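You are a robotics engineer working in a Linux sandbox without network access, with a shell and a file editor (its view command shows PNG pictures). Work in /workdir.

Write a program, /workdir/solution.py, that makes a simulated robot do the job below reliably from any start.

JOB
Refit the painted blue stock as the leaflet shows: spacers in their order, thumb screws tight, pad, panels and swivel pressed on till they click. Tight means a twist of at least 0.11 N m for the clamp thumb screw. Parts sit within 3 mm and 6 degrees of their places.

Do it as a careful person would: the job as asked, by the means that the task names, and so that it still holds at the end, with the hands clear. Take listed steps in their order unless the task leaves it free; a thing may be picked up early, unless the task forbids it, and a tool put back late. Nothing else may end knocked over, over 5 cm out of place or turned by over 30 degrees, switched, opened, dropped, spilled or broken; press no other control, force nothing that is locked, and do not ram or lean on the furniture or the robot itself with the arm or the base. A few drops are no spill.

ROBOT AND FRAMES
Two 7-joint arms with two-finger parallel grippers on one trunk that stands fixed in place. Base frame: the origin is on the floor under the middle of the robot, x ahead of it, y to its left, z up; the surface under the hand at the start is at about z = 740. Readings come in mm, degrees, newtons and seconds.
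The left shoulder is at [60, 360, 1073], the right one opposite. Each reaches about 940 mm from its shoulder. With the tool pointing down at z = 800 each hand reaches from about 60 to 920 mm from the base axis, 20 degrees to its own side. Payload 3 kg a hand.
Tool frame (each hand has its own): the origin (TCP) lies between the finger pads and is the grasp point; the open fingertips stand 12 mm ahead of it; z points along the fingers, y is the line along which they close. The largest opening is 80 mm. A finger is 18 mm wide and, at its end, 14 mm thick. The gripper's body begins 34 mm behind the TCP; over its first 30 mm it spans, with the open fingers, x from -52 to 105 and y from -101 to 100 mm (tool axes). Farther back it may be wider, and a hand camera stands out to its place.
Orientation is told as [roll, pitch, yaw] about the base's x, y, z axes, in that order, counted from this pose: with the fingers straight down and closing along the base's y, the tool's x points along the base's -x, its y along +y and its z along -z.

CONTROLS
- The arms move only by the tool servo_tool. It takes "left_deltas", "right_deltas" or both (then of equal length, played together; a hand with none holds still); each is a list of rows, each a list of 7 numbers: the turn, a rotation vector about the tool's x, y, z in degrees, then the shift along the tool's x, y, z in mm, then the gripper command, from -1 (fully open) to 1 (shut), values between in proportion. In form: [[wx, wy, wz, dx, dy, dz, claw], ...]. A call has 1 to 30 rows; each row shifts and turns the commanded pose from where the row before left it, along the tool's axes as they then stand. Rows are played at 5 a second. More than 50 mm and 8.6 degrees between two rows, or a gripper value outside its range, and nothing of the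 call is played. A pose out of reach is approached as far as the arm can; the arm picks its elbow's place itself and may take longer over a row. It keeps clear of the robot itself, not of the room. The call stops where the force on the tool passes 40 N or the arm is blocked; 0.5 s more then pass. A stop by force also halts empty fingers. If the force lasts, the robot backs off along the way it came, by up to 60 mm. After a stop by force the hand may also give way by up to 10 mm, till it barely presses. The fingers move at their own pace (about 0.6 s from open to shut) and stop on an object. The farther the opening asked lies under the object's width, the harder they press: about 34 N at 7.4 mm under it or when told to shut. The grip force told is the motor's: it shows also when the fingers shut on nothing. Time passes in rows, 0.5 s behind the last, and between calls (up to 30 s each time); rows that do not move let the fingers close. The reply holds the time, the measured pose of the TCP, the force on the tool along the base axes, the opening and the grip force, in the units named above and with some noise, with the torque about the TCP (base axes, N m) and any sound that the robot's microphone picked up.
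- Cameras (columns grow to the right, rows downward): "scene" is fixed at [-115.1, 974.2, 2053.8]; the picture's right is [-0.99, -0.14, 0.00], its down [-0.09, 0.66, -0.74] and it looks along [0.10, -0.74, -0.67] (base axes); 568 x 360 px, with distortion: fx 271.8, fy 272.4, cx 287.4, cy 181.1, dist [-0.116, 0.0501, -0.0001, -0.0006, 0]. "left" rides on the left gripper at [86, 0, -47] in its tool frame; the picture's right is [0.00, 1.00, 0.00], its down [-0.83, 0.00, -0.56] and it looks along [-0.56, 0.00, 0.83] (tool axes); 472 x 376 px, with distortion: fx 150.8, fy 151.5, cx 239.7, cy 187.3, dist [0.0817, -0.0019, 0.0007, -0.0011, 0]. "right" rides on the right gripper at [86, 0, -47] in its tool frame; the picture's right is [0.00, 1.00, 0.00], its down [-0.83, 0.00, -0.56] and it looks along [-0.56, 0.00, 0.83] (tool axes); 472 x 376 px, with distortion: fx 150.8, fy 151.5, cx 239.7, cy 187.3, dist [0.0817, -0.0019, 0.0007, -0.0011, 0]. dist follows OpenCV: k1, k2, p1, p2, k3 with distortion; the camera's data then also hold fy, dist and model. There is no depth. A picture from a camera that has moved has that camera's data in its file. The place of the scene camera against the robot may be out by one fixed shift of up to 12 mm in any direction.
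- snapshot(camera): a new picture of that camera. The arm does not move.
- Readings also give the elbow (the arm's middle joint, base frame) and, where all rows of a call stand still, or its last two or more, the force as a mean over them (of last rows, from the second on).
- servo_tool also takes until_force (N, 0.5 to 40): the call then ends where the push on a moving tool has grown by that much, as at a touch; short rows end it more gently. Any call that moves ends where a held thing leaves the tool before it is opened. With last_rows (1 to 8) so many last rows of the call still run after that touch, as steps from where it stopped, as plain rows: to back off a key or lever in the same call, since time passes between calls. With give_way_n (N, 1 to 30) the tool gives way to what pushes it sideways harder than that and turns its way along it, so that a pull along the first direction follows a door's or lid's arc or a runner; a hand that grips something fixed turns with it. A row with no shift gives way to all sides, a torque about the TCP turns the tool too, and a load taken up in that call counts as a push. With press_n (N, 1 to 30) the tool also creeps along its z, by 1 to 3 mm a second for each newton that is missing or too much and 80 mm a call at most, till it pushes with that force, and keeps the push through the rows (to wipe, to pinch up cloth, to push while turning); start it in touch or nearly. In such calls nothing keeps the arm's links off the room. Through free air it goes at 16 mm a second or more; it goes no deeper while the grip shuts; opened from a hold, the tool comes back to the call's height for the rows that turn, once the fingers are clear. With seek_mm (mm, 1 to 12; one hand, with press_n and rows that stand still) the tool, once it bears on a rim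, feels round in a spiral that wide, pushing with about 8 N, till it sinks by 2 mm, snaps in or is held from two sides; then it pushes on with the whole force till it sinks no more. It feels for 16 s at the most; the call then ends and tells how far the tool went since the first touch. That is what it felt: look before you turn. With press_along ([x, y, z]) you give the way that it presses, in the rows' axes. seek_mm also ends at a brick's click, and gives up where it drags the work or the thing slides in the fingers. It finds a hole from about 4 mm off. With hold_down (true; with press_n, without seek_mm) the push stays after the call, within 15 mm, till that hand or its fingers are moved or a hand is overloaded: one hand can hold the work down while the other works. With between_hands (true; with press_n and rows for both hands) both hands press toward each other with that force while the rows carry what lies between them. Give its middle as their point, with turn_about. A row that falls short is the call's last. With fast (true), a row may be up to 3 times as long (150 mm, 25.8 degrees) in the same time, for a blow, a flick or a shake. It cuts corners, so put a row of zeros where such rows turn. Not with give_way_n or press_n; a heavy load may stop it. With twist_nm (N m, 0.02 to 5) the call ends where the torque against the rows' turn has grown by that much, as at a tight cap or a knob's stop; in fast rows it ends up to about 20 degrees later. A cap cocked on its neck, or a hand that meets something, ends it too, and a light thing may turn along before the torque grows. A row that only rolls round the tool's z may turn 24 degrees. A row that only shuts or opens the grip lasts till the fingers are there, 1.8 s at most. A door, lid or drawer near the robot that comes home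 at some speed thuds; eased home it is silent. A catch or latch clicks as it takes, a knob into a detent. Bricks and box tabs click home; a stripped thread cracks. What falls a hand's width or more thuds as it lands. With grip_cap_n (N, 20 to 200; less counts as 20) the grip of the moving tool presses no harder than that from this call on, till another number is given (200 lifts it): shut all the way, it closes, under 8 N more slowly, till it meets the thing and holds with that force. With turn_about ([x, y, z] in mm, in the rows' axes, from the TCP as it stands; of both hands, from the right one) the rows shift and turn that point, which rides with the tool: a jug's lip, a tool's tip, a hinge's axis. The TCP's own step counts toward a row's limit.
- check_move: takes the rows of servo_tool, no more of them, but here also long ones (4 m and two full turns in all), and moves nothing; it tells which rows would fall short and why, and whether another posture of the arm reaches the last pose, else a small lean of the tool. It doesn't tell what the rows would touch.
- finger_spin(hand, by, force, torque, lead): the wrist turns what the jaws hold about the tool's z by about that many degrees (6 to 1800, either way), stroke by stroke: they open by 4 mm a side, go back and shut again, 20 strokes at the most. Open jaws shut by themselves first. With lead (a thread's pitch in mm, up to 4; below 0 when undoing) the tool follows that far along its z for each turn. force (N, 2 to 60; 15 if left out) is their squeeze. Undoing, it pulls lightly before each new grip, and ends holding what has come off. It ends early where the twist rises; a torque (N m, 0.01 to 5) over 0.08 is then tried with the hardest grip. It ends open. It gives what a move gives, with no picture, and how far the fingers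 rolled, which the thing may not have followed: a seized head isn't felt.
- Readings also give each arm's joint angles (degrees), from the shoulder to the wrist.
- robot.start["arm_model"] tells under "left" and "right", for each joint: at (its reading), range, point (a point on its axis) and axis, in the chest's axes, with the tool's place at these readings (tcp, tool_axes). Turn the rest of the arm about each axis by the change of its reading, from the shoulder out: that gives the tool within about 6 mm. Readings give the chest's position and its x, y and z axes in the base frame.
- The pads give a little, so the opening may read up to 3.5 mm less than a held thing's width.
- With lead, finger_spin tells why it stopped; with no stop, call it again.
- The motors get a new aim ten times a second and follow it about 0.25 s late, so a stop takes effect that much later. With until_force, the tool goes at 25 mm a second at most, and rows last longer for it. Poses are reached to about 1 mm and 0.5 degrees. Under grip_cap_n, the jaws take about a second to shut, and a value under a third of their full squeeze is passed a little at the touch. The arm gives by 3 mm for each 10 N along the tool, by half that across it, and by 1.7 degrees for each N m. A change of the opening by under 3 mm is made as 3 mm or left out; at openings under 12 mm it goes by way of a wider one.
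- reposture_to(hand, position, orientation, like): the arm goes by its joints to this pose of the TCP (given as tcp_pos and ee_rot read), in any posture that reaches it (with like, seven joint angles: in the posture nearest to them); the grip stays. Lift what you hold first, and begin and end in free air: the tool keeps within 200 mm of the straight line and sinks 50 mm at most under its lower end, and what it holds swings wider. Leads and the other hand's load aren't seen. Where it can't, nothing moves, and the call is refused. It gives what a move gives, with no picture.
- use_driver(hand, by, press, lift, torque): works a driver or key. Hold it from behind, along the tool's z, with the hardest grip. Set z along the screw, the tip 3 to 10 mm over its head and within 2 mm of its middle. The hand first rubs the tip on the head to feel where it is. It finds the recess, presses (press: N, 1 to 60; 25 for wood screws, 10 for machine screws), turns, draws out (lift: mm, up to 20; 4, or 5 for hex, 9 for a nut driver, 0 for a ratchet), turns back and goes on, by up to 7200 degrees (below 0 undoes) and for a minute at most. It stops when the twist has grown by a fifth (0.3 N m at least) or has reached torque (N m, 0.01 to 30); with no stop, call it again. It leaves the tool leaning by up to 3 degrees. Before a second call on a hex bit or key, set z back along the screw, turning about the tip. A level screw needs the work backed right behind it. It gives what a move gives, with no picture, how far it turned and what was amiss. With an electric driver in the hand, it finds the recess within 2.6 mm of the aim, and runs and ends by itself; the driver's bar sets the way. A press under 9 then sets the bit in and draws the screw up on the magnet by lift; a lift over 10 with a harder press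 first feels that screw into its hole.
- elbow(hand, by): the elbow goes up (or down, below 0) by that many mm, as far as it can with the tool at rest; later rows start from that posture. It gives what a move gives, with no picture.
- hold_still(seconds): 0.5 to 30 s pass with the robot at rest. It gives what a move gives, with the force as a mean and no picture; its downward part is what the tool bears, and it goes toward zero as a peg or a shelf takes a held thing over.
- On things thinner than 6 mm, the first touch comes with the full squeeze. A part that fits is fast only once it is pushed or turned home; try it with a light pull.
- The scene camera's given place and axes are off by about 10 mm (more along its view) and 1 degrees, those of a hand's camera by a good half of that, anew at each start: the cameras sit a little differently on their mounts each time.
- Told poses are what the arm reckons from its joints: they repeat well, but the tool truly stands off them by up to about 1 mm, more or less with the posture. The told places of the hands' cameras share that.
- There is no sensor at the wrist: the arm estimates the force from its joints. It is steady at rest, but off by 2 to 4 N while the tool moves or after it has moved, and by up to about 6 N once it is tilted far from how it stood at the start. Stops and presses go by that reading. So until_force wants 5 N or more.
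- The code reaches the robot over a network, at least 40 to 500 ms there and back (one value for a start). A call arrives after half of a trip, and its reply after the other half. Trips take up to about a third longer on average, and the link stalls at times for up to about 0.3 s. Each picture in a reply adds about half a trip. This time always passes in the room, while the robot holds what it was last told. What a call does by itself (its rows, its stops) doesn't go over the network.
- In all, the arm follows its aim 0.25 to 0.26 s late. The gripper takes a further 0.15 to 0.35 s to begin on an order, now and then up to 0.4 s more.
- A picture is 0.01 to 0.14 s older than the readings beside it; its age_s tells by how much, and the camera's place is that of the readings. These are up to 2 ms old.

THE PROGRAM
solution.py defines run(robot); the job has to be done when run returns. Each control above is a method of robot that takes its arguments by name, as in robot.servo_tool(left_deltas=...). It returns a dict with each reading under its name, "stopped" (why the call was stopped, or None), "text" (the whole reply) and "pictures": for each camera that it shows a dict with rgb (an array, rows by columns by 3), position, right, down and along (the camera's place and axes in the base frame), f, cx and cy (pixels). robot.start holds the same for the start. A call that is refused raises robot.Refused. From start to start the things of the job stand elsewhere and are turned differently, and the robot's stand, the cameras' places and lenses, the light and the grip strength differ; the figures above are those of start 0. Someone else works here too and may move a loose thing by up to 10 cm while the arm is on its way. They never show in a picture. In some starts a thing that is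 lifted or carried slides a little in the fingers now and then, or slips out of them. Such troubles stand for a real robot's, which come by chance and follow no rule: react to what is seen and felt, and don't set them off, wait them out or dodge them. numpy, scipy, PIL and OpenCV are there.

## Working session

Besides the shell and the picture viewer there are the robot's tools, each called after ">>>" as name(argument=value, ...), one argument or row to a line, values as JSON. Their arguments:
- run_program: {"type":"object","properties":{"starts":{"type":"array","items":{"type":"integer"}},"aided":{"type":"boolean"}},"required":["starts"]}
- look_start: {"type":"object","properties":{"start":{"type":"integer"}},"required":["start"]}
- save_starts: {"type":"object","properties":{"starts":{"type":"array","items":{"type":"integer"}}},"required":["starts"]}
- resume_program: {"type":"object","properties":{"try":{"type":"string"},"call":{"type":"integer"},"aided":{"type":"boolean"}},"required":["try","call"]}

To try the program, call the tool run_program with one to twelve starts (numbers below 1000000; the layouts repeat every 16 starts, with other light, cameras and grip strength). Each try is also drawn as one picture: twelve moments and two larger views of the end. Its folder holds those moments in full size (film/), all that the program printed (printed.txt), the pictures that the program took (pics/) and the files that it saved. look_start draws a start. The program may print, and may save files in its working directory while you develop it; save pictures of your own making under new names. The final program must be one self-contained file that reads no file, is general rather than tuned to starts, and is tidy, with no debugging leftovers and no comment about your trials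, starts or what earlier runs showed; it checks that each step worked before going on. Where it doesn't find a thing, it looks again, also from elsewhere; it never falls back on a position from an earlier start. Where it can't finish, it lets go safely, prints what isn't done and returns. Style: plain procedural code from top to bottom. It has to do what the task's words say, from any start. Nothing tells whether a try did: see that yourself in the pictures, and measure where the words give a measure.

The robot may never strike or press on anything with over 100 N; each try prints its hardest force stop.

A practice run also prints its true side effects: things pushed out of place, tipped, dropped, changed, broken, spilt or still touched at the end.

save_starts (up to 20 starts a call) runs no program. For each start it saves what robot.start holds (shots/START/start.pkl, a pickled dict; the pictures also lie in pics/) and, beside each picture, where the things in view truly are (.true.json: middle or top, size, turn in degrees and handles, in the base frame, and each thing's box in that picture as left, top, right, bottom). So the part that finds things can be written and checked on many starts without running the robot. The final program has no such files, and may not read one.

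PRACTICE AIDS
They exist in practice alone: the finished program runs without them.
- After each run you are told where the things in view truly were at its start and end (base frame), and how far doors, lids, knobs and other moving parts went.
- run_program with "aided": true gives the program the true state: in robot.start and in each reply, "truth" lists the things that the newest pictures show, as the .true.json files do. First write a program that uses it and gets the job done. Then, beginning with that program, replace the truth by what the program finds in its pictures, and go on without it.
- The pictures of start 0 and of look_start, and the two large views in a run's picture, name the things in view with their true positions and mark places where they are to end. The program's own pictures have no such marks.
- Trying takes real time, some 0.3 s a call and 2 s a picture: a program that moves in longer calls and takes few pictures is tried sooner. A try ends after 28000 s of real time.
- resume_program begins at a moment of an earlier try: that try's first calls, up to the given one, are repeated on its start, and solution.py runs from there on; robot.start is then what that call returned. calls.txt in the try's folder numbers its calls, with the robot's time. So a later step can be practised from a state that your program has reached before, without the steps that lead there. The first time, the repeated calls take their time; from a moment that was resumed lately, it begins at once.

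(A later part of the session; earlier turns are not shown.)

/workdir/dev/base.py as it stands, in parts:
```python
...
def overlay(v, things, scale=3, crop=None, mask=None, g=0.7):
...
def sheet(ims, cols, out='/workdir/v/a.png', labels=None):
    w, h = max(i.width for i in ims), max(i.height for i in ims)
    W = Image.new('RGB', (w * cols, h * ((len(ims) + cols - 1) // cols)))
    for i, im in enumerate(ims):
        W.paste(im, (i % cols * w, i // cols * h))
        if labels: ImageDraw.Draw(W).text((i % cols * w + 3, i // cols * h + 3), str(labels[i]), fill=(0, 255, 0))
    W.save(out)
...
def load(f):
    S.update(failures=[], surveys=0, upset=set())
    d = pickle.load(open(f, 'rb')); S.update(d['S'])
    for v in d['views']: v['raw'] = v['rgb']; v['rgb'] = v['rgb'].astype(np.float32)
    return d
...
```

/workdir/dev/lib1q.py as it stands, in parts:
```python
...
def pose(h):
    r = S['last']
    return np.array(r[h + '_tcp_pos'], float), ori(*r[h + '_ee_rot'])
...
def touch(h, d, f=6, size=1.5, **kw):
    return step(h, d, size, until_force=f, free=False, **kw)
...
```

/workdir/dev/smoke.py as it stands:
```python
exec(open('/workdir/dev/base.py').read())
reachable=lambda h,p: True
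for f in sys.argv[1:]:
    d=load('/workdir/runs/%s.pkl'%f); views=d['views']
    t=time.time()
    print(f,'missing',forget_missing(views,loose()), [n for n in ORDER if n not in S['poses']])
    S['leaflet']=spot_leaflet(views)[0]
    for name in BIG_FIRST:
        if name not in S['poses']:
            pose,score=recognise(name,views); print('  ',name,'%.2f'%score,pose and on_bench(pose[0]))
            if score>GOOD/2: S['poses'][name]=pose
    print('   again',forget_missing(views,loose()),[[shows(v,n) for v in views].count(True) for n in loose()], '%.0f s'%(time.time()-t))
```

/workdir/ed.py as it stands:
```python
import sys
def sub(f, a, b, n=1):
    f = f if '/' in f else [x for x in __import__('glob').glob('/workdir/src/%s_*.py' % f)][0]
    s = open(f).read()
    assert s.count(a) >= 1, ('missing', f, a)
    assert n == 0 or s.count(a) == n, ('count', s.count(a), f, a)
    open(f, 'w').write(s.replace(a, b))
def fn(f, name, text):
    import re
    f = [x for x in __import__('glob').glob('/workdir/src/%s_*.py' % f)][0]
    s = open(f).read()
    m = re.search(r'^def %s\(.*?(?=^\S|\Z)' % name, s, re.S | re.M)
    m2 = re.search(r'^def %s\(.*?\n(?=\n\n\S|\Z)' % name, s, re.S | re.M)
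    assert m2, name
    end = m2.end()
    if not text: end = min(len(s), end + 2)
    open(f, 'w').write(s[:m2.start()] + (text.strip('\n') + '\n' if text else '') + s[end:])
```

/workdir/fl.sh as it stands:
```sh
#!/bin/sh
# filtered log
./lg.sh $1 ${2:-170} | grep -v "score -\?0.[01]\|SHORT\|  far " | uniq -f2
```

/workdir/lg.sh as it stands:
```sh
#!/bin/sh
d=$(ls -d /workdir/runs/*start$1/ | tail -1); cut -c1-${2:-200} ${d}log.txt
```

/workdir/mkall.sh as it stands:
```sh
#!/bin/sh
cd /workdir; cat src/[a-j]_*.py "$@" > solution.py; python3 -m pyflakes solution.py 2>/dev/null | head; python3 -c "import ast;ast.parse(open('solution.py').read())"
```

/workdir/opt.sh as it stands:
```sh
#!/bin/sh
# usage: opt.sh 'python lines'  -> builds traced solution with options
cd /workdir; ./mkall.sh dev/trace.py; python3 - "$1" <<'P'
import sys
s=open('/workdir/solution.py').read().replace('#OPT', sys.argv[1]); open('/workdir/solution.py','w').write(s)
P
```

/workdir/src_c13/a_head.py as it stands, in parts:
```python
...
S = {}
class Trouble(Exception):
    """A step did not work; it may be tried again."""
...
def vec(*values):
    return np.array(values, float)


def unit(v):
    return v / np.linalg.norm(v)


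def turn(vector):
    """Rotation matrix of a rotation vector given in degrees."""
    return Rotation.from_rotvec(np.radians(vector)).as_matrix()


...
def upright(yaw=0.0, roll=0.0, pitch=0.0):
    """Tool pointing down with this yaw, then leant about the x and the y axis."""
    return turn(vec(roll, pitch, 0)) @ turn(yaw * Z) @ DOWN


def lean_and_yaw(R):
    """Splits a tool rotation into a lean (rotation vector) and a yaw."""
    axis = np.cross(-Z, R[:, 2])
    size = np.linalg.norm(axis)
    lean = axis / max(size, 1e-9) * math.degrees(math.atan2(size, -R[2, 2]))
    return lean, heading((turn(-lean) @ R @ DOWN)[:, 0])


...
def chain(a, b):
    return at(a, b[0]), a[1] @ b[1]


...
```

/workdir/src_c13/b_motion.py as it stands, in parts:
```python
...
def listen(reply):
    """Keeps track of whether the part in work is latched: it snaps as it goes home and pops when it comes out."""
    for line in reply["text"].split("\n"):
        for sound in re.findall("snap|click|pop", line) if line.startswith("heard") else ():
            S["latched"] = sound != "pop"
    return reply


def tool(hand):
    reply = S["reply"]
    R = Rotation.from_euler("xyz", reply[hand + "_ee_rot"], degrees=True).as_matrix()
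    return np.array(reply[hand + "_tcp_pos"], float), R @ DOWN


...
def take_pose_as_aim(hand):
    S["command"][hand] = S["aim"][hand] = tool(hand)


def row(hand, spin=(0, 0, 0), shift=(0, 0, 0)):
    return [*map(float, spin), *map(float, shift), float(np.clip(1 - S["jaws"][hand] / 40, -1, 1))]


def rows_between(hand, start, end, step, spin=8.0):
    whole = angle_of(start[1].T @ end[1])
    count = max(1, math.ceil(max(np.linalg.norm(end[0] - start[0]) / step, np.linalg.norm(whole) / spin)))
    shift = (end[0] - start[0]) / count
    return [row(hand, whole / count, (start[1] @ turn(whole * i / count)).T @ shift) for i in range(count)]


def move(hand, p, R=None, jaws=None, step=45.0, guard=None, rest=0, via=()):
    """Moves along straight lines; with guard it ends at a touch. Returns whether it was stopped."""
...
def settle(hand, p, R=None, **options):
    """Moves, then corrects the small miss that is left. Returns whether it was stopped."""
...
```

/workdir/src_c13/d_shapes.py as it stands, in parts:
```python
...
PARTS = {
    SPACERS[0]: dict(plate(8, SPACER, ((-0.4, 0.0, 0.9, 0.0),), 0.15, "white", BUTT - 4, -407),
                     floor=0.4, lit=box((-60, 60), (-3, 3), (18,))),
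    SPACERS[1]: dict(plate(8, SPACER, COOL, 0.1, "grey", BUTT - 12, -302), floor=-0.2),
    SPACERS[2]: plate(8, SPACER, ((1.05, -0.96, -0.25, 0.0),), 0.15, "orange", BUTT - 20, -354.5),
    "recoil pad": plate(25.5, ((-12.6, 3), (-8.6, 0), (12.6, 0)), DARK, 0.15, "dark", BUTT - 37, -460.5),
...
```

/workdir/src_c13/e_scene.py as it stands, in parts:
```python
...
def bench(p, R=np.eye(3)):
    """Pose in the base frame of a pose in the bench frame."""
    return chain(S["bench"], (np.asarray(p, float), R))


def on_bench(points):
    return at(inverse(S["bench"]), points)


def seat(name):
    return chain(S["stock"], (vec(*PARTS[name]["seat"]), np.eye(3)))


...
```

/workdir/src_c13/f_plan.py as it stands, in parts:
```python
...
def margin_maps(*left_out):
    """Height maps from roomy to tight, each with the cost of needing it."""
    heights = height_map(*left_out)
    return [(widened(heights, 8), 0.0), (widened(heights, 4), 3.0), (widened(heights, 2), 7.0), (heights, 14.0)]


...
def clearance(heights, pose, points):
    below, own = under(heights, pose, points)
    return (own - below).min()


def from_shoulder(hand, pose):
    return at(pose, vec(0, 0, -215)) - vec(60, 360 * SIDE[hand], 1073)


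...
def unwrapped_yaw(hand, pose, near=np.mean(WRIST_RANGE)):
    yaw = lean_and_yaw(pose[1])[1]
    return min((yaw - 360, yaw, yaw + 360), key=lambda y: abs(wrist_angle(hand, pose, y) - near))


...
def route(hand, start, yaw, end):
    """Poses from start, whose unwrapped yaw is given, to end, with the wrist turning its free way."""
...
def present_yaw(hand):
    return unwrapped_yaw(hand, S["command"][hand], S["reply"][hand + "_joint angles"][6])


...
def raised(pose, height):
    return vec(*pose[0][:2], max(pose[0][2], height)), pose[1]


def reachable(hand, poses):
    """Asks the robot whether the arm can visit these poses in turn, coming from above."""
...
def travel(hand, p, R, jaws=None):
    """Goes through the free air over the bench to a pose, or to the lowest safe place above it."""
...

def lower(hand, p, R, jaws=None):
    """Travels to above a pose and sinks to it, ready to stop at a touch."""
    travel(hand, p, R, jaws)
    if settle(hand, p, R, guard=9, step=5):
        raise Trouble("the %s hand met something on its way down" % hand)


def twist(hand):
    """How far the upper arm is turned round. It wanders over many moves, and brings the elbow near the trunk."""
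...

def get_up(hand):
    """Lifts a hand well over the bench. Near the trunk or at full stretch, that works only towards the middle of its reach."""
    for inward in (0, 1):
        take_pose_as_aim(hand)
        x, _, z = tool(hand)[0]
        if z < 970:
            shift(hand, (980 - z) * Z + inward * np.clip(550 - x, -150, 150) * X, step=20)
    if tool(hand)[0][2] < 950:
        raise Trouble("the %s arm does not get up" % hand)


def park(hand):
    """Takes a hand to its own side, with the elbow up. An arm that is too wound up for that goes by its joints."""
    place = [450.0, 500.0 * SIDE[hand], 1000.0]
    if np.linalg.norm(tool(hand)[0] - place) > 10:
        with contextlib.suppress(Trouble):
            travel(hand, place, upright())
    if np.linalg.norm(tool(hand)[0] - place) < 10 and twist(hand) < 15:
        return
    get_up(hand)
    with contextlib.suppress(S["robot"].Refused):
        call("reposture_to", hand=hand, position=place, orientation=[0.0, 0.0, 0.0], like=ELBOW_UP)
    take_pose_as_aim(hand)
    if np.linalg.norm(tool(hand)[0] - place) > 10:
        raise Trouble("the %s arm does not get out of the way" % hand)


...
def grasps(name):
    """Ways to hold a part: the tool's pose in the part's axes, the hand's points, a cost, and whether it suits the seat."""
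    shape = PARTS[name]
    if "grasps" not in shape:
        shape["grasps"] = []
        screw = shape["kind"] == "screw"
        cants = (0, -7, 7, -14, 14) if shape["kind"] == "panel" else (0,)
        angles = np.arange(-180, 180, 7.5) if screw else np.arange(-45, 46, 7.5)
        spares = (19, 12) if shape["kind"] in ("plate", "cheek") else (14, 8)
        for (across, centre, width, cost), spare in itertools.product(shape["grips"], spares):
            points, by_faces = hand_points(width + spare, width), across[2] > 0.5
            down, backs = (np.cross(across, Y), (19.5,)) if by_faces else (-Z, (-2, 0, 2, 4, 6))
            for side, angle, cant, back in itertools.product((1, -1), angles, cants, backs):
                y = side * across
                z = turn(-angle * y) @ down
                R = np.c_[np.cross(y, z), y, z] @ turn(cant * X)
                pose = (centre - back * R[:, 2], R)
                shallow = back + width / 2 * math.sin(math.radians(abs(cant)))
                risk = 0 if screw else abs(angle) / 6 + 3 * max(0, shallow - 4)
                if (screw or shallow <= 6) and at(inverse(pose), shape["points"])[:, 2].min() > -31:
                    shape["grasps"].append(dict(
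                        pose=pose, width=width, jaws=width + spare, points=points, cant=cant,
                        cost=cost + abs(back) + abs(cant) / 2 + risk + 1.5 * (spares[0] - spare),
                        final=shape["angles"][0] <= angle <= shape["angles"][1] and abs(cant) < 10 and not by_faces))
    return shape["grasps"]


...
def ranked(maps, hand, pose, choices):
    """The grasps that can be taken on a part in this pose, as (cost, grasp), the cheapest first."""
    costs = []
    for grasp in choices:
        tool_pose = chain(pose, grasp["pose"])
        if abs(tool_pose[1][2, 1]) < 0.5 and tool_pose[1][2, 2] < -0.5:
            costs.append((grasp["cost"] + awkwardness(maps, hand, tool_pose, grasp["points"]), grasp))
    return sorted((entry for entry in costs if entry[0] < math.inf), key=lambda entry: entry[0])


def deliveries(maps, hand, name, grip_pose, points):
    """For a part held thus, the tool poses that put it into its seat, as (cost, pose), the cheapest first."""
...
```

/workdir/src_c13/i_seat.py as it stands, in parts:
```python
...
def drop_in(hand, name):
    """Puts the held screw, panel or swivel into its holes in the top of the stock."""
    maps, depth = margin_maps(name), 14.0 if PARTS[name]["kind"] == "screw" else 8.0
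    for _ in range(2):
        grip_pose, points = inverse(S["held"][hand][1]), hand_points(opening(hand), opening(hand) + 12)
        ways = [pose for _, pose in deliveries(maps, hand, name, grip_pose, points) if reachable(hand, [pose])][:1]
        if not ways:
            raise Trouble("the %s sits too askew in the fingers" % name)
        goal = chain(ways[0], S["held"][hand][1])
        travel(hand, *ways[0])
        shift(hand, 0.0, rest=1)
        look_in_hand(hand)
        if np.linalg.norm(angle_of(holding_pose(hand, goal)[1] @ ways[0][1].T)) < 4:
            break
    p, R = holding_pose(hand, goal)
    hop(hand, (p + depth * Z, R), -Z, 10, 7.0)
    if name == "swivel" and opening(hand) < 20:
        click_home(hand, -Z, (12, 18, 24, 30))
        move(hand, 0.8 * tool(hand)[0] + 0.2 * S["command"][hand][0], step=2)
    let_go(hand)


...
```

```bash
cd /workdir && python3 - <<'E'
exec(open('ed.py').read())
fn('f','lower','''def lower(hand, p, R, jaws=None):
    """Travels to above a pose, by way of its parking place if the arm is wound up, and sinks to it until a touch."""
    if not reachable(hand, [(p, R)]):
        park(hand)
    travel(hand, p, R, jaws)
    if settle(hand, p, R, guard=9, step=5):
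        raise Trouble("the %s hand met something on its way down" % hand)
''')
fn('f','get_up','''def get_up(hand):
    """Lifts a hand well over the bench.

    Near the trunk or at full stretch, that works only towards the middle of its reach; with the wrist bent
    backwards, only while the tool leans outwards.
    """
    for inward in (0, 1):
        take_pose_as_aim(hand)
        p, R = tool(hand)
        if p[2] < 970:
            lean = 20 * (abs(S["reply"][hand + "_joint angles"][4]) > 110) * unit(np.cross(from_shoulder(hand, (p, R)), Z))
            move(hand, vec(p[0] + inward * np.clip(550 - p[0], -150, 150), p[1], 980), turn(lean) @ R, step=20)
    if tool(hand)[0][2] < 950:
        raise Trouble("the %s arm does not get up" % hand)
''')
sub('f','''    if np.linalg.norm(tool(hand)[0] - place) > 10:
        with contextlib''','''    if np.linalg.norm(tool(hand)[0] - place) > 10 and reachable(hand, [(vec(*place), upright())]):
        with contextlib''')
E
cat > dev/s1.py <<'E'
exec(open('dev/base.py').read())
ims=[]
for f in sys.argv[1:]:
    d=load('runs/'+f+'.pkl'); name=d['name']; p=d['result'][0]
    across = unit(np.cross(p[1][:, 2], Z)); pose = p[0], np.c_[np.cross(across, p[1][:, 2]), across, p[1][:, 2]]
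    S['poses'][name]=pose; print(f,on_bench(pose[0]),'axis',S['bench'][1].T@pose[1][:,2])
    ims+=[overlay(v,[(PARTS[name],pose)],4,(400,340)) for v in d['views']]
    maps=margin_maps(name); seen=collections.Counter() if 0 else {}
    for c,g in ranked(maps,'left',pose,grasps(name)):
        k=(g['width'],round(g['pose'][0][2]) if g['width']<20 else 0)
        if seen.setdefault(k,0)<3: tp=chain(pose,g['pose']); print('  ',k,'%.1f'%c,'own %.1f'%g['cost'],'jaws',g['jaws'],lean_and_yaw(tp[1]),g['pose'][0],'clr %.1f'%clearance(maps[-1][0],tp,g['points']))
        seen[k]+=1
    print(seen)
sheet(ims,3)
E
ls runs/078_start63/fit09* runs/081_start74/fit0[12]*; python3 dev/s1.py 084_start90/fit022 078_start63/fit098
```

```text
runs/078_start63/fit092.pkl
runs/078_start63/fit098.pkl
runs/081_start74/fit022.pkl
084_start90/fit022 [-195.49  342.97  766.58] axis [0.46 0.89 0.01]
   (11, 0) 19.6 own 19.5 jaws 25 (array([ 0.59, -0.31,  0.  ]), -27.750961654507684) [19.5  0.   0. ] clr 21.3
   (11, 0) 20.1 own 19.5 jaws 25 (array([ 4.08,  6.33, -0.  ]), -27.707423052499493) [19.33  2.55  0.  ] clr 20.0
   (11, 0) 20.1 own 19.5 jaws 25 (array([-2.91, -6.95,  0.  ]), -27.79450025651587) [19.33 -2.55  0.  ] clr 20.5
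   (11, 4) 22.4 own 20.5 jaws 25 (array([-19.77,  10.4 ,   0.  ]), -27.750961654507687) [19.45  0.    4.02] clr 14.2
   (11, 4) 22.5 own 20.5 jaws 25 (array([-16.07,  17.15,   0.  ]), -29.233666323602055) [19.3   2.55  3.95] clr 13.1
   (11, 4) 22.5 own 20.5 jaws 25 (array([-23.23,   3.53,   0.  ]), -26.268256985413327) [19.3  -2.55  3.95] clr 15.2
   (11, 3) 23.1 own 20.5 jaws 25 (array([-7.98, 30.25,  0.  ]), -32.24863800776616) [18.08  7.46  3.44] clr 10.5
   (11, 3) 23.1 own 20.5 jaws 25 (array([-29.45, -10.55,   0.  ]), -23.25328530124921) [18.08 -7.46  3.44] clr 14.8
   (11, 3) 23.6 own 20.5 jaws 25 (array([-32.19, -17.77,   0.  ]), -21.694801474444535) [17.05 -9.75  3.  ] clr 13.3
   (11, 2) 27.1 own 20.5 jaws 25 (array([ 1.05, 42.78, -0.  ]), -35.418957607528675) [15.74 11.87  2.44] clr 6.0
   (11, 2) 31.6 own 20.5 jaws 25 (array([ 5.94, 48.79, -0.  ]), -37.10089578669492) [14.19 13.79  1.79] clr 3.1
   (11, 2) 36.1 own 29.5 jaws 19 (array([ 1.05, 42.78, -0.  ]), -35.418957607528675) [15.74 11.87  2.44] clr 7.2
{(11, 0): 24, (11, 4): 10, (11, 3): 8, (11, 2): 4}
078_start63/fit098 [-117.75  268.52  766.68] axis [0.25 0.97 0.04]
   (11, 0) 19.7 own 19.5 jaws 25 (array([ 1.97, -0.51,  0.  ]), -14.415782290291666) [19.5  0.   0. ] clr 10.2
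   (11, 0) 20.1 own 19.5 jaws 25 (array([ 3.83,  6.76, -0.  ]), -14.282471677948406) [19.33  2.55  0.  ] clr 12.8
   (11, 0) 20.8 own 19.5 jaws 25 (array([ 5.66, 14.04, -0.  ]), -14.1480111001642) [18.84  5.05  0.  ] clr 16.7
   (11, 4) 22.2 own 20.5 jaws 25 (array([-20.31,   5.22,   0.  ]), -14.41578229029167) [19.45  0.    4.02] clr 13.1
   (11, 4) 22.4 own 20.5 jaws 25 (array([-18.28,  12.62,   0.  ]), -15.805459706079818) [19.3   2.55  3.95] clr 12.0
   (11, 4) 22.4 own 20.5 jaws 25 (array([-22.1 ,  -2.24,   0.  ]), -13.026104874503524) [19.3  -2.55  3.95] clr 12.0
   (11, 3) 23.0 own 20.5 jaws 25 (array([-13.51,  27.21,   0.  ]), -18.63150175159955) [18.08  7.46  3.44] clr 9.4
   (11, 3) 23.5 own 20.5 jaws 25 (array([-10.76,  34.39,   0.  ]), -20.092573001908725) [17.05  9.75  3.  ] clr 7.4
   (11, 3) 23.9 own 20.5 jaws 25 (array([-24.96, -17.32,   0.  ]), -10.200062828983787) [18.08 -7.46  3.44] clr 9.4
{(11, 0): 30, (11, 4): 10, (11, 3): 8}
```

View /workdir/v/a.png

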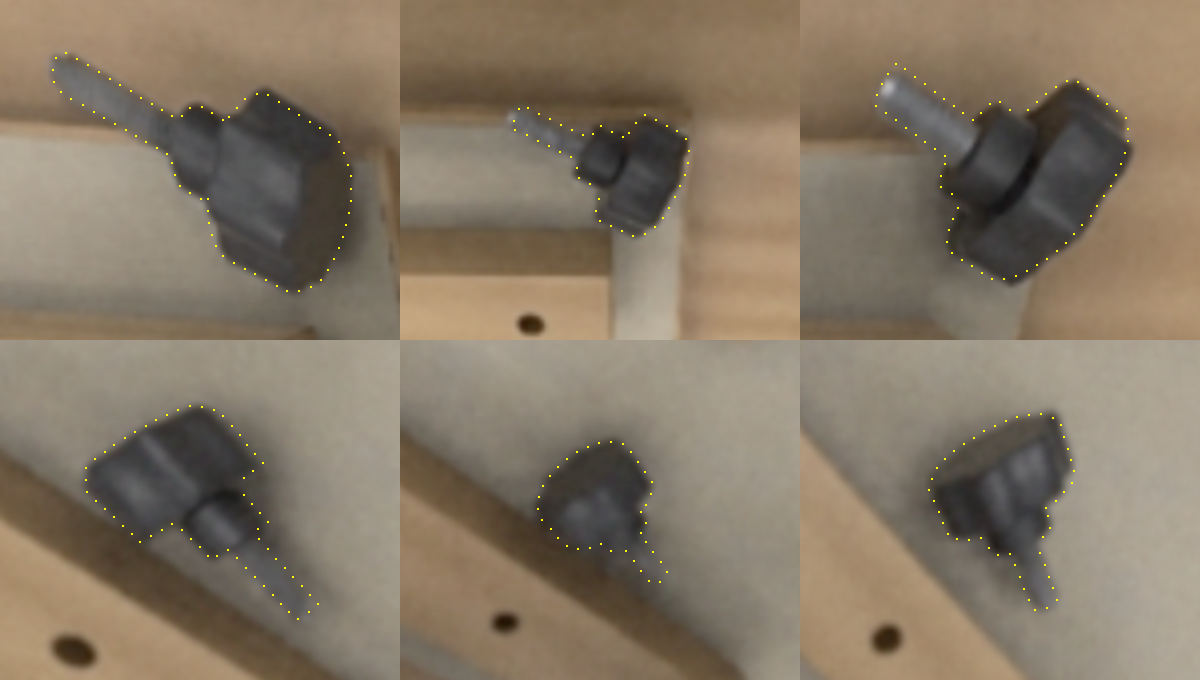

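```bash
cd /workdir && for s in 87 91; do ./lg.sh $s 200 | grep -v "far " | grep -B5 -A12 "not gripped" | grep -v "survey\|leaflet" | uniq -f2; echo; done; ./lg.sh 88 200 | grep -v "far " | grep -B50 -A3 "did not find" | grep -v "fit " | cut -c1-170 | awk 'NR<14 || NR>42'
```

```text
 104   137    fit first thumb screw score 0.44 at [ 96.7 207.2 767.4] yaw -15.2 tilt 89.1 | err [0.6 0.4 2.2] true yaw -115.0 tilt 90 pics [22]
 105   137   carry first thumb screw to [ 20.  195.  766.5] yaw -45
 105   137   pick left first thumb screw cost 22.4 lean [-23.2   1.7] yaw -22 at [19.3 -2.5  4. ] cant 0
 113   172     shut on 0.0 miss [0.7 0.5 4.3] F [-0.1  2.5  5.2] J [-17.2, 54.8, 22.2, 82.6, 7.1, 47.8, -30.2]
 114   174 TROUBLE <run_path>.Trouble: the first thumb screw was not gripped well ['secure_screws', 'f', 'carry', 'f', 'pick']
 115   176       SHORT left [-1.1 -0.1 -4.3] at [771.3 305.6 860.7] [-22.4, -7.0, -20.3] J [-18.3, 47.4, 23.2, 84.8, 8.1, 52.9, -28.5] F [ 0.   1.6 -2.4]
 159   225    fit first thumb screw score 0.27 at [ 99.2 198.2 767.4] yaw 112.9 tilt 67.8 | err [1.  0.  0.7] true yaw -77.0 tilt 66 pics [33]
 159   225    fit first thumb screw score 0.29 at [ 99.2 198.2 767.5] yaw 9.7 tilt 68.0 | err [1.  0.  0.8] true yaw -77.0 tilt 66 pics [33]
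 159   225    fit first thumb screw score 0.06 at [149.9 189.2 758.9] yaw -153.2 tilt 70.3 | err [66.8  6.1 -7.3] true yaw -77.0 tilt 66 pics [33]
 160   225   carry first thumb screw to [ 20.  220.  766.5] yaw -45
 160   225   pick left first thumb screw cost 9.4 lean [ 10.6 -12.6] yaw -113 at [ 5.9 -0.8  0.8] cant 0
 169   262     shut on 25.5 miss [ 0.1 -0.4  0.2] F [ 1.1  0.  -2. ] J [-6.1, 51.3, 14.5, 90.6, -42.5, 33.8, -76.2]
 170   263    picked w 25.5
 173   266    inhand first thumb screw shift [0. 0. 0.] turn [0. 0. 0.] w 25.5 at [ 20.4 219.6 827.2] yaw -135.1 tilt 66.8 | err [ 0.1 -0.1  1.3] true yaw -99.0 tilt 66 pic 37
 179   276      feel left [ -0.  -0. -21.] went 14.2 at [ 18.6 219.1 773. ] F [ 1.8  2.  -0.5] stop

 685   774    fit first thumb screw score 0.37 at [-37.8 200.8 765.5] yaw 60.7 tilt 90.1 | err [-0.1  0.4 -0.4] true yaw 60.0 tilt 90 pics [85]
 685   774    fit first thumb screw score 0.37 at [-37.8 200.7 765.6] yaw 57.6 tilt 89.7 | err [ 0.   0.3 -0.5] true yaw 60.0 tilt 90 pics [85]
 686   774   carry first thumb screw to [-60.  220.  766.5] yaw -45
 686   774   pick left first thumb screw cost 19.5 lean [0.  0.1] yaw -120 at [19.5  0.   0. ] cant 0
 690   807     shut on 0.0 miss [0.4 0.4 0.2] F [ 1.3 -0.6 -1.4] J [-19.3, 27.7, 28.2, 135.8, -34.3, 23.0, -81.8]
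 691   808 TROUBLE <run_path>.Trouble: the first thumb screw was not gripped well ['f', 'refit', 'bring', 'fetch', 'rearrange', 'f', 'carry', 'f', 'pick']
 693   811 PART first thumb screw real 616
 722   836    MISSING ['first thumb screw']
 722   836   recover first thumb screw
 735   851    fit first thumb screw score 0.47 at [-22.7 227.2 766.2] yaw 18.8 tilt 89.7 | err [0.1 0.7 0.2] true yaw 60.0 tilt 90 pics [96]
 735   851    fit first thumb screw score 0.47 at [-22.7 227.1 766.4] yaw 57.3 tilt 89.3 | err [0.1 0.7 0.2] true yaw 60.0 tilt 90 pics [96]
 735   851    fit first thumb screw score 0.08 at [-12.8 142.7 811.4] yaw -162.4 tilt 68.1 | err [ 27.2 -80.4  40.8] true yaw 60.0 tilt 90 pics [96]
 735   851    fit first thumb screw score 0.05 at [-26.2 156.8 812.3] yaw -55.1 tilt 94.4 | err [ 19.7 -74.3  47.3] true yaw 60.0 tilt 90 pics [96]
 735   851    fit first thumb screw score 0.14 at [-24.6 228.3 764.1] yaw -177.1 tilt 170.2 | err [ 9.5 -6.4 10.5] true yaw 60.0 tilt 90 pics [96]
 735   851    fit first thumb screw score 0.02 at [ -9.5 141.5 813.2] yaw 178.8 tilt 173.4 | err [ 22.6 -90.9  59.6] true yaw 60.0 tilt 90 pics [96]
 747   861    stock [  3.2   2.8 783.9] yaw -0.4 err [ 0.3  1.1 -1.1] yaw 0.0

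 805  1080       SHORT left [1.5 1.  1.7] at [503.1  82.3 841. ] [1.7, -52.2, 28.3] J [-34.9, 98.4, 81.6, 138.4, -144.8, 124.1, 119.1] F [ 0.1 -0.9 -0.8]
 806  1081       SHORT left [1.5 1.  1.8] at [503.1  82.3 841.1] [1.7, -52.2, 28.3] J [-34.9, 98.4, 81.6, 138.4, -144.8, 124.1, 119.1] F [ 0.1 -0.9 -0.7]
 808  1083       SHORT left [ 1.3  0.7 11. ] at [502.9  82.  836.8] [1.7, -52.2, 27.8] J [-35.0, 98.1, 80.9, 138.4, -145.2, 123.3, 119.1] F [-0.4 -0.9 -1. ]
 808  1083      feel left [ -0.   -0.  -13.5] went 2.5 at [ -24.1 -110.7  836.8] F [-0.4 -0.9 -1. ] 
 810  1085       SHORT left [3.3 2.5 0.4] at [502.9  82.  839.7] [1.4, -52.7, 28.0] J [-35.1, 98.7, 81.1, 138.7, -146.1, 124.1, 118.6] F [-0.4  0.  -1.5]
 811  1085       SHORT left [2.7 1.3 1.5] at [502.3  80.8 840.8] [1.8, -52.2, 28.2] J [-34.7, 99.1, 81.7, 138.3, -145.4, 124.7, 118.7] F [-0.5 -1.  -0.6]
 815  1089       SHORT left [ 2.3  0.5 13.3] at [501.9  80.  839.1] [1.7, -52.2, 27.7] J [-34.8, 98.9, 81.3, 138.4, -145.6, 124.1, 118.6] F [ 0.8 -0.7  0. ]
 815  1089      feel left [ -0.   -0.  -13.5] went 0.2 at [ -25.1 -112.7  839.1] F [ 0.8 -0.7  0. ] 
 822  1096       SHORT left [ 1.6  0.3 10.6] at [504.5  81.8 836.4] [1.4, -52.3, 28.4] J [-35.0, 98.6, 81.0, 138.1, -145.6, 123.5, 119.1] F [ 0.7 -0.2  4.5]
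 822  1096      feel left [ -0.   -0.  -13.5] went 2.9 at [ -22.5 -110.9  836.4] F [ 0.7 -0.2  4.5] 
 829  1104       SHORT left [ 1.1  1.3 14.1] at [504.7  82.8 839.9] [1.5, -52.2, 28.3] J [-35.2, 98.3, 81.4, 138.3, -145.1, 123.6, 118.9] F [-0.4 -0.7 -1.9]
 829  1104      feel left [ -0.   -0.  -13.5] went -0.6 at [ -22.3 -109.9  839.9] F [-0.4 -0.7 -1.9] 
 831  1107       SHORT left [4.7 1.9 0.6] at [504.3  81.4 839.9] [2.2, -52.4, 27.7] J [-34.6, 98.2, 81.4, 138.0, -144.8, 124.0, 118.9] F [-0.8 -0.6 -0.9]
 913  1196       SHORT left [2.  1.  1.4] at [502.8  80.  840.7] [1.8, -52.4, 28.0] J [-34.5, 98.3, 81.5, 138.2, -144.9, 124.1, 119.1] F [ 0.9  1.2 -1.1]
 916  1200      feel left [ -0.   -0.  -13.5] went 3.8 at [ -24.8 -112.5  835.5] F [ 0.  -0.8  0.5] stop
 923  1207       SHORT left [ 1.   1.  10.8] at [504.1  80.5 836.6] [2.0, -52.5, 27.7] J [-34.5, 98.3, 80.9, 137.9, -145.4, 123.7, 119.0] F [-0.2  0.  -0.7]
 923  1207      feel left [ -0.   -0.  -13.5] went 2.7 at [ -22.9 -112.2  836.6] F [-0.2  0.  -0.7] 
 930  1214      feel left [ -0.   -0.  -13.5] went 3.4 at [ -21.7 -112.8  835.9] F [ 0.6 -0.8  0.8] stop
 932  1216       SHORT left [4.4 0.3 0.4] at [504.   79.8 839.7] [1.9, -52.5, 27.8] J [-34.5, 98.8, 81.4, 138.0, -145.7, 124.2, 118.5] F [-0.2 -1.4 -0.4]
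 933  1217       SHORT left [3.  0.5 1.4] at [502.6  80.  840.7] [1.9, -52.5, 27.8] J [-34.5, 98.7, 81.5, 138.3, -145.5, 124.5, 118.6] F [ 0.6 -1.  -1.6]
 936  1220       SHORT left [1.9 1.1 1.3] at [501.5  80.6 840.6] [1.5, -51.8, 28.1] J [-35.1, 99.0, 81.7, 138.6, -145.2, 124.1, 118.7] F [ 0.  -0.6 -1.5]
 936  1220 TROUBLE <run_path>.Trouble: the second thumb screw did not find its holes ['f', 'refit', 'bring', 'drop_in', 'hop']
 938  1226       SHORT left [ 29.6 -47.   -0.6] at [416.7 215.5 869. ] [15.4, 17.9, -123.4] J [-78.2, 70.9, 90.3, 161.3, -107.5, 76.3, -37.1] F [ 0.4 -2.5 -2. ]
 940  1229    inhand second thumb screw shift [0.1 0.1 0. ] turn [-0.1 -0.2  0.1] w 25.5 at [-138.8   69.6  827.2] yaw -0.1 tilt 66.9 | err [-0.9  0.  -0.8] true yaw -38.
 946  1235       STOP stopped in row 14 (left hand): the force on the tool passed its limit at 40 N (the readings are from after the stop); the commanded pose is now the 
```

```bash
cd /workdir && ./lg.sh 88 260 | grep -v "far " | awk '($1>=770 && $1<=804) || ($1>=936 && $1<=1040)' | grep -v "score 0.[01]" | uniq -f2 | cut -c1-215 | head -50
```

```text
 774  1044    inhand second thumb screw shift [ 0.  -0.2  0.4] turn [ 0.1 -0.1 -0.4] w 25.9 at [ -26.7 -112.9  867.9] yaw -149.9 tilt 0.1 | err [-0.7 -1.2  1.4] true yaw -150.0 tilt 1 pic 121
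 775  1046       SHORT left [1.6 1.5 6.3] at [501.2  81.  845.6] [1.1, -52.0, 28.7] J [-34.9, 98.2, 82.2, 138.8, -144.2, 124.2, 119.4] F [ 0.6 -1.3 -0.1]
 780  1052       SHORT left [ 2.5  0.7 13.1] at [502.1  80.2 838.9] [1.9, -52.4, 27.9] J [-34.6, 98.7, 81.3, 138.2, -145.4, 124.3, 118.9] F [-1.4 -0.3  0.5]
 780  1052      feel left [ -0.   -0.  -13.5] went 0.4 at [ -24.9 -112.5  838.9] F [-1.4 -0.3  0.5] 
 787  1059      feel left [ -0.   -0.  -13.5] went 2.8 at [ -25.  -112.4  836.5] F [-1.2  0.6  3.1] stop
 788  1060       SHORT left [ 2.1  1.5 -2.7] at [501.7  81.  836.6] [1.9, -52.4, 27.4] J [-34.9, 98.2, 80.8, 138.5, -145.4, 123.5, 118.9] F [-0.7  0.5 -0.1]
 794  1066      feel left [ -0.   -0.  -13.5] went 2.8 at [ -24.4 -111.8  836.5] F [-0.5 -0.7 -0.9] stop
 801  1075      feel left [ -0.   -0.  -13.5] went 2.7 at [ -23.8 -110.3  836.6] F [-0.6  0.5 -0.6] stop
 936  1220       SHORT left [1.9 1.1 1.3] at [501.5  80.6 840.6] [1.5, -51.8, 28.1] J [-35.1, 99.0, 81.7, 138.6, -145.2, 124.1, 118.7] F [ 0.  -0.6 -1.5]
 936  1220 TROUBLE <run_path>.Trouble: the second thumb screw did not find its holes ['f', 'refit', 'bring', 'drop_in', 'hop']
 938  1226       SHORT left [ 29.6 -47.   -0.6] at [416.7 215.5 869. ] [15.4, 17.9, -123.4] J [-78.2, 70.9, 90.3, 161.3, -107.5, 76.3, -37.1] F [ 0.4 -2.5 -2. ]
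 940  1229    inhand second thumb screw shift [0.1 0.1 0. ] turn [-0.1 -0.2  0.1] w 25.5 at [-138.8   69.6  827.2] yaw -0.1 tilt 66.9 | err [-0.9  0.  -0.8] true yaw -38.0 tilt 70 pic 122
 946  1235       STOP stopped in row 14 (left hand): the force on the tool passed its limit at 40 N (the readings are from after the stop); the commanded pose is now the me
 946  1238      feel left [ -0.  -0. -21.] went 17.3 at [-139.4   70.5  766.4] F [ 0.8 -0.1  0.7] stop
 950  1247 PART second thumb screw real 921
 950  1247   survey
 980  1276    leaflet [186.   4.   0.] -11.8 score 0.61
 980  1276   recover second thumb screw
 993  1287    fit second thumb screw score 0.30 at [-138.1   69.9  767.5] yaw -158.2 tilt 69.8 | err [ 0.  -0.6  2.2] true yaw -34.0 tilt 67 pics [130]
 993  1287    fit second thumb screw score 0.28 at [-138.1   70.1  767.7] yaw 147.7 tilt 69.7 | err [ 0.  -0.5  2.4] true yaw -34.0 tilt 67 pics [130]
1006  1297    stock [ -0.8   0.4 786.2] yaw -0.1 err [-0.2 -0.9  1.2] yaw 0.0
1019  1309    fit second thumb screw score 0.28 at [-138.    70.   767.9] yaw 154.2 tilt 69.7 | err [ 0.1 -0.6  2.5] true yaw -34.0 tilt 67 pics [136]
1019  1309    fit second thumb screw score 0.28 at [-138.    70.   767.8] yaw -151.9 tilt 70.1 | err [ 0.1 -0.6  2.5] true yaw -34.0 tilt 67 pics [136]
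1020  1309   pick left second thumb screw cost 24.5 lean [  6.5 -17.4] yaw 176 at [ 3.1 -0.4  2.4] cant 0
1028  1328     shut on 25.5 miss [-0.1  0.  -0.1] F [-0.3 -0.4  0.3] J [-7.8, 16.6, 16.1, 154.1, -117.7, 14.6, -60.3]
1029  1329    picked w 25.5
1035  1339    inhand second thumb screw shift [ 0.  -0.2  0.2] turn [ 0.1 -1.2 -0.3] w 25.5 at [ -26.9 -113.1  865.2] yaw -149.6 tilt 1.3 | err [-1.7 -0.3  0.7] true yaw -165.0 tilt 3 pic 140
1038  1344      feel left [ -0.   -0.  -13.5] went 2.8 at [ -29.9 -114.6  838.8] F [-0.7 -0.4 -0.7] stop
```

```bash
cd /workdir && python3 - <<'E'
exec(open('ed.py').read())
fn('f','reachable','''def reachable(hand, poses, spare=0.0):
    """Asks the robot whether the arm can visit these poses in turn, coming from above, with spare degrees for its wrist."""
    path, yaw = [S["command"][hand]], present_yaw(hand)
    for pose in poses:
        path += route(hand, raised(path[-1], 860), yaw, raised(pose, 860)) + [pose]
        yaw = unwrapped_yaw(hand, pose)
    rows = [r for a, b in zip(path, path[1:]) for r in rows_between(hand, a, b, 300.0, 60.0)]
    rows += [row(hand, spare * Z), row(hand, -2 * spare * Z)]
    return listen(S["robot"].check_move(**{hand + "_deltas": rows[:30]}))["text"].startswith("every row")
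''')
sub('i','''        ways = [pose for _, pose in deliveries(maps, hand, name, grip_pose, points) if reachable(hand, [pose])][:1]
        if not ways:
            raise Trouble("the %s sits too askew in the fingers" % name)
        goal = chain(ways[0], S["held"][hand][1])
        travel(hand, *ways[0])
''','''        ways = deliveries(maps, hand, name, grip_pose, points)
        way = next((pose for spare in (15, 0) for _, pose in ways if reachable(hand, [pose], spare)), None)
        if not way:
            raise Trouble("the %s sits too askew in the fingers" % name)
        goal = chain(way, S["held"][hand][1])
        travel(hand, *way)
''')
sub('i','@ ways[0][1].T','@ way[1].T')
sub('f','''                        pose=pose, width=width, jaws=width + spare, points=points, cant=cant,
''','''                        pose=pose, width=width, jaws=width + spare, points=points, slope=0.2 if 0.5 < across[2] < 1 else 0.5,
''')
sub('f','''        if abs(tool_pose[1][2, 1]) < 0.5 and''','''        if abs(tool_pose[1][2, 1]) < grasp.get("slope", 0.5) and''')
sub('f','''    """Ways to hold a part: the tool's pose in the part's axes, the hand's points, a cost, and whether it suits the seat."""
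''','''    """Ways to hold a part: the tool's pose in the part's axes, the hand's points, a cost, and whether it suits the seat.

    Jaws that meet a screw's faces at a slant would squeeze it out unless they close on the level, hence their slope.
    """
''')
E
grep -n '"cant"\|\.get("cant' src/*; python3 dev/s1.py 084_start90/fit022 | head -8; ls runs/084_start88/state* runs/084_start95/state* runs/084_start93/state* | tr '\n' ' '; grep -h "PART second" runs/084_start{88,93,95}/log.txt
```

```text
src/f_plan.py:267:        for angle, cant, back in itertools.product(range(-45, 46, 15), shape.get("cants", (0,)), (0, 2, 4)):
084_start90/fit022 [-195.49  342.97  766.58] axis [0.46 0.89 0.01]
   (11, 0) 19.6 own 19.5 jaws 25 (array([ 0.59, -0.31,  0.  ]), -27.750961654507684) [19.5  0.   0. ] clr 21.3
   (11, 0) 20.1 own 19.5 jaws 25 (array([ 4.08,  6.33, -0.  ]), -27.707423052499493) [19.33  2.55  0.  ] clr 20.0
   (11, 0) 20.1 own 19.5 jaws 25 (array([-2.91, -6.95,  0.  ]), -27.79450025651587) [19.33 -2.55  0.  ] clr 20.5
{(11, 0): 24}
runs/084_start88/state0119.pkl runs/084_start88/state0224.pkl runs/084_start88/state0290.pkl runs/084_start88/state0355.pkl runs/084_start88/state0492.pkl runs/084_start88/state0527.pkl runs/084_start88/state0617.pkl runs/084_start88/state0735.pkl runs/084_start88/state0950.pkl runs/084_start88/state1084.pkl runs/084_start88/state1145.pkl runs/084_start88/state1230.pkl runs/084_start93/state0353.pkl runs/084_start93/state0458.pkl runs/084_start93/state0520.pkl runs/084_start93/state0583.pkl runs/084_start93/state0728.pkl runs/084_start93/state0808.pkl runs/084_start93/state0886.pkl runs/084_start93/state0953.pkl runs/084_start93/state0963.pkl runs/084_start93/state0973.pkl runs/084_start93/state1054.pkl runs/084_start93/state1128.pkl runs/084_start93/state1214.pkl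 runs/084_start95/state0091.pkl runs/084_start95/state0159.pkl runs/084_start95/state0230.pkl runs/084_start95/state0298.pkl runs/084_start95/state0444.pkl runs/084_start95/state0480.pkl runs/084_start95/state0624.pkl runs/084_start95/state0729.pkl runs/084_start95/state0778.pkl runs/084_start95/state0789.pkl runs/084_start95/state0860.pkl runs/084_start95/state0932.pkl runs/084_start95/state1018.pkl  735  1000 PART second thumb screw real 791
 950  1247 PART second thumb screw real 921
 886  1375 PART second thumb screw real 788
 953  1466 PART second thumb screw real 838
 963  1474 PART second thumb screw real 841
 973  1482 PART second thumb screw real 844
 729  1087 PART second thumb screw real 699
 778  1154 PART second thumb screw real 740
 789  1163 PART second thumb screw real 743
```

```bash
cd /workdir && ./opt.sh "MAXTRY=10; ORDER=ORDER[:7]; RESUME=['084_start88/state0735','084_start95/state0729','084_start93/state0886']"
```

```text
(no output)
```

>>> resume_program(
  try="084_start95",
  call=729,
  aided=true,
)

```text
start 95: the program ran to its end; ended at 1398 s after 125 calls; force stops 0; side effects: none; picture: runs/085_start95/film.png
truly, at the start (base frame, mm): white butt spacer middle [635.0, -314.0, 771.0], turned 0.0 degrees; grey butt spacer middle [635.0, -209.0, 771.0], turned 0.0 degrees; orange butt spacer middle [635.0, -262.0, 771.0], turned 0.0 degrees; blue cheek rest middle [480.0, 9.0, 771.0], turned 118.0 degrees; black recoil pad middle [635.0, -368.0, 771.0], turned 0.0 degrees; clamp thumb screw middle [592.0, 300.0, 766.0], turned -168.0 degrees; clamp thumb screw middle [504.0, 348.0, 766.0], turned -15.0 degrees; carbon side panel middle [746.0, 376.0, 755.0], turned 41.0 degrees; rubber grip panel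 middle [484.0, 162.0, 762.0], turned 160.0 degrees; push button swivel middle [469.0, 295.0, 784.0], turned 0.0 degrees; blue butt stock middle [626.0, 92.0, 785.0], turned -90.0 degrees; beige work board middle [580.0, 20.0, 764.0], turned -90.0 degrees; stock leaflet middle [908.0, 17.0, 873.0], turned -84.0 degrees
truly, at the end (base frame, mm): white butt spacer middle [626.0, -77.0, 784.0], turned -1.0 degrees; grey butt spacer middle [626.0, -85.0, 784.0], turned -1.0 degrees; orange butt spacer middle [626.0, -93.0, 784.0], turned -1.0 degrees; blue cheek rest middle [588.0, 20.0, 785.0], turned -90.0 degrees; black recoil pad middle [626.0, -111.0, 785.0], turned -1.0 degrees; clamp thumb screw middle [600.0, -19.0, 808.0], turned 168.0 degrees; clamp thumb screw middle [601.0, 59.0, 808.0], turned -158.0 degrees; carbon side panel middle [746.0, 376.0, 755.0], turned 41.0 degrees; rubber grip panel middle [484.0, 163.0, 762.0], turned 160.0 degrees; push button swivel middle [470.0, 296.0, 784.0], turned 0.0 degrees; blue butt stock middle [627.0, 94.0, 785.0], turned -91.0 degrees; beige work board middle [580.0, 21.0, 764.0], turned -90.0 degrees; stock leaflet middle [908.0, 17.0, 873.0], turned -84.0 degrees
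trying again: the left arm does not reach
done
```

>>> resume_program(
  try="084_start88",
  call=735,
  aided=true,
)

```text
start 88: the program ran to its end; ended at 1249 s after 79 calls; force stops 0; side effects: none; picture: runs/086_start88/film.png
truly, at the start (base frame, mm): white butt spacer middle [535.0, -214.0, 771.0], turned 0.0 degrees; grey butt spacer middle [535.0, -109.0, 771.0], turned 0.0 degrees; orange butt spacer middle [535.0, -162.0, 771.0], turned 0.0 degrees; blue cheek rest middle [367.0, -49.0, 771.0], turned 85.0 degrees; black recoil pad middle [535.0, -268.0, 771.0], turned 0.0 degrees; clamp thumb screw middle [370.0, 358.0, 765.0], turned -5.0 degrees; clamp thumb screw middle [335.0, 214.0, 765.0], turned -55.0 degrees; carbon side panel middle [536.0, 502.0, 764.0], turned -140.0 degrees; rubber grip panel middle [321.0, 278.0, 756.0], turned 91.0 degrees; push button swivel middle [369.0, 395.0, 784.0], turned 0.0 degrees; blue butt stock middle [526.0, 193.0, 785.0], turned -90.0 degrees; beige work board middle [480.0, 120.0, 764.0], turned -90.0 degrees; stock leaflet middle [805.0, 180.0, 873.0], turned -101.0 degrees
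truly, at the end (base frame, mm): white butt spacer middle [525.0, 22.0, 784.0], turned -1.0 degrees; grey butt spacer middle [524.0, 14.0, 784.0], turned -1.0 degrees; orange butt spacer middle [524.0, 6.0, 784.0], turned -1.0 degrees; blue cheek rest middle [486.0, 120.0, 785.0], turned -91.0 degrees; black recoil pad middle [523.0, -11.0, 785.0], turned -1.0 degrees; clamp thumb screw middle [499.0, 159.0, 808.0], turned 91.0 degrees; clamp thumb screw middle [498.0, 81.0, 808.0], turned -147.0 degrees; carbon side panel middle [536.0, 502.0, 764.0], turned -140.0 degrees; rubber grip panel middle [321.0, 278.0, 756.0], turned 91.0 degrees; push button swivel middle [369.0, 396.0, 784.0], turned 0.0 degrees; blue butt stock middle [526.0, 194.0, 785.0], turned -91.0 degrees; beige work board middle [480.0, 121.0, 764.0], turned -90.0 degrees; stock leaflet middle [805.0, 180.0, 873.0], turned -101.0 degrees
done
```

```bash
cd /workdir; ./fl.sh 95 220 | grep -v "fit \|FINAL"; echo; ./fl.sh 88 220 | grep -v "fit \|FINAL"; ./lg.sh 88 | grep -c SHORT; ./lg.sh 95 | grep SHORT
```

```text
 729  1087 PART second thumb screw real 483
 741  1100    stock [  1.4   2.5 784.8] yaw -0.1 err [-0.   0.3 -0.2] yaw 0.0
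 755  1112   pick left second thumb screw cost 11.1 lean [-36.3  -8.4] yaw 103 at [3.2 0.  2.4] cant None
 760  1127     shut on 25.4 miss [ 0.2 -0.3  0.2] F [1.7 2.5 0.5] J [-11.7, 32.2, 10.4, 125.8, 66.2, 34.4, 40.0]
 761  1128    picked w 25.4
 767  1137    inhand second thumb screw shift [ 0.   0.4 -0.8] turn [-0.1 -0.2  0.3] w 25.4 at [ -25.  -110.1  866.7] yaw 180.0 tilt 0.4 | err [-0.2 -0.3  1.2] true yaw 168.0 tilt 0 pic 8
 770  1142      feel left [ -0.   -0.  -13.5] went 10.5 at [ -28.3 -111.9  829.5] F [-3.2  2.4 -0.1] stop
 776  1150 TROUBLE <run_path>.Trouble: the left arm does not reach ['f', 'refit', 'drive_home', 'tighten', 'lower', 'travel']
 778  1152 PART second thumb screw real 516
 778  1152   survey
 779  1152       unreachable : row 2, 3, 4, 5 (row 2: joint 5, 6 at its end (1 is at the shoulder); short by 243.0 mm and 56.0 degrees; ano
 780  1152       unreachable : row 2, 3, 4, 5, 6 (row 2: joint 5, 6 at its end (1 is at the shoulder); short by 139.0 mm and 21.0 degrees; 
 797  1172    leaflet [186. -92.   0.] 6.1 score 0.61
 797  1172   recover second thumb screw
 824  1201    stock [  1.2   2.9 784.7] yaw 0.1 err [-0.2  0.8 -0.3] yaw 0.0
 830  1208       fingers rolled: 720.0
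 838  1319       fingers rolled: 711.0
 838  1319       STOP the twist at the wrist rose to the torque asked for
 852  1394    stock [  0.7   2.5 784.5] yaw -0.6 err [ 0.3  1.3 -0.5] yaw -1.0
 852  1394   home second thumb screw
 853  1398 END real 640

 735  1000 PART second thumb screw real 442
 747  1007    stock [ -0.9   0.2 786.2] yaw -0.1 err [-0.3 -1.   1.2] yaw 0.0
 761  1018   pick left second thumb screw cost 10.1 lean [  0.1 -14. ] yaw -180 at [0. 0. 0.] cant None
 766  1034     shut on 25.9 miss [-0.4 -0.1  0.3] F [-0.1  0.7  1.4] J [-23.1, 20.7, 25.7, 152.4, -120.1, 10.3, -60.3]
 767  1036    picked w 25.9
 772  1047    inhand second thumb screw shift [ 0.1 -0.1  0.7] turn [ 0.1  0.1 -0.3] w 25.9 at [ -26.  -113.1  868. ] yaw -149.7 tilt 0.3 | err [-0.1 -0.4  0.5] true yaw -149.0 tilt 1 pic 8
 778  1056      feel left [ -0.   -0.  -13.5] went 3.6 at [ -27.3 -113.4  836. ] F [-0.4  0.8 -0.5] stop
 781  1060      feel left [ -0.   -0.  -13.5] went 11.8 at [ -28.4 -113.7  827.8] F [ 0.6  0.  -0.9] stop
 790  1072       fingers rolled: 720.0
 799  1183       fingers rolled: 672.0
 799  1183       STOP the twist at the wrist rose to the torque asked for
 812  1247    stock [ -1.1  -0.7 786.7] yaw -0.8 err [-0.5 -1.9  1.7] yaw -1.0
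 812  1247   home second thumb screw
 813  1249 END real 571
0
 776  1150       SHORT left [-2.9  1.6  8.9] at [599.  -16.5 866.8] [17.2, -24.7, -41.7] J [51.5, 47.9, -13.0, 78.0, 163.3, -32.4, -160.9] F [ 1.   1.8 -1.1]
```

```bash
cd /workdir && ./opt.sh "MAXTRY=10" && python3 dev/smoke.py 057_start35/survey021 | tail -1
```

```text
   again False [1, 1, 1, 0, 1, 2, 1, 2, 2, 2] 8 s
```

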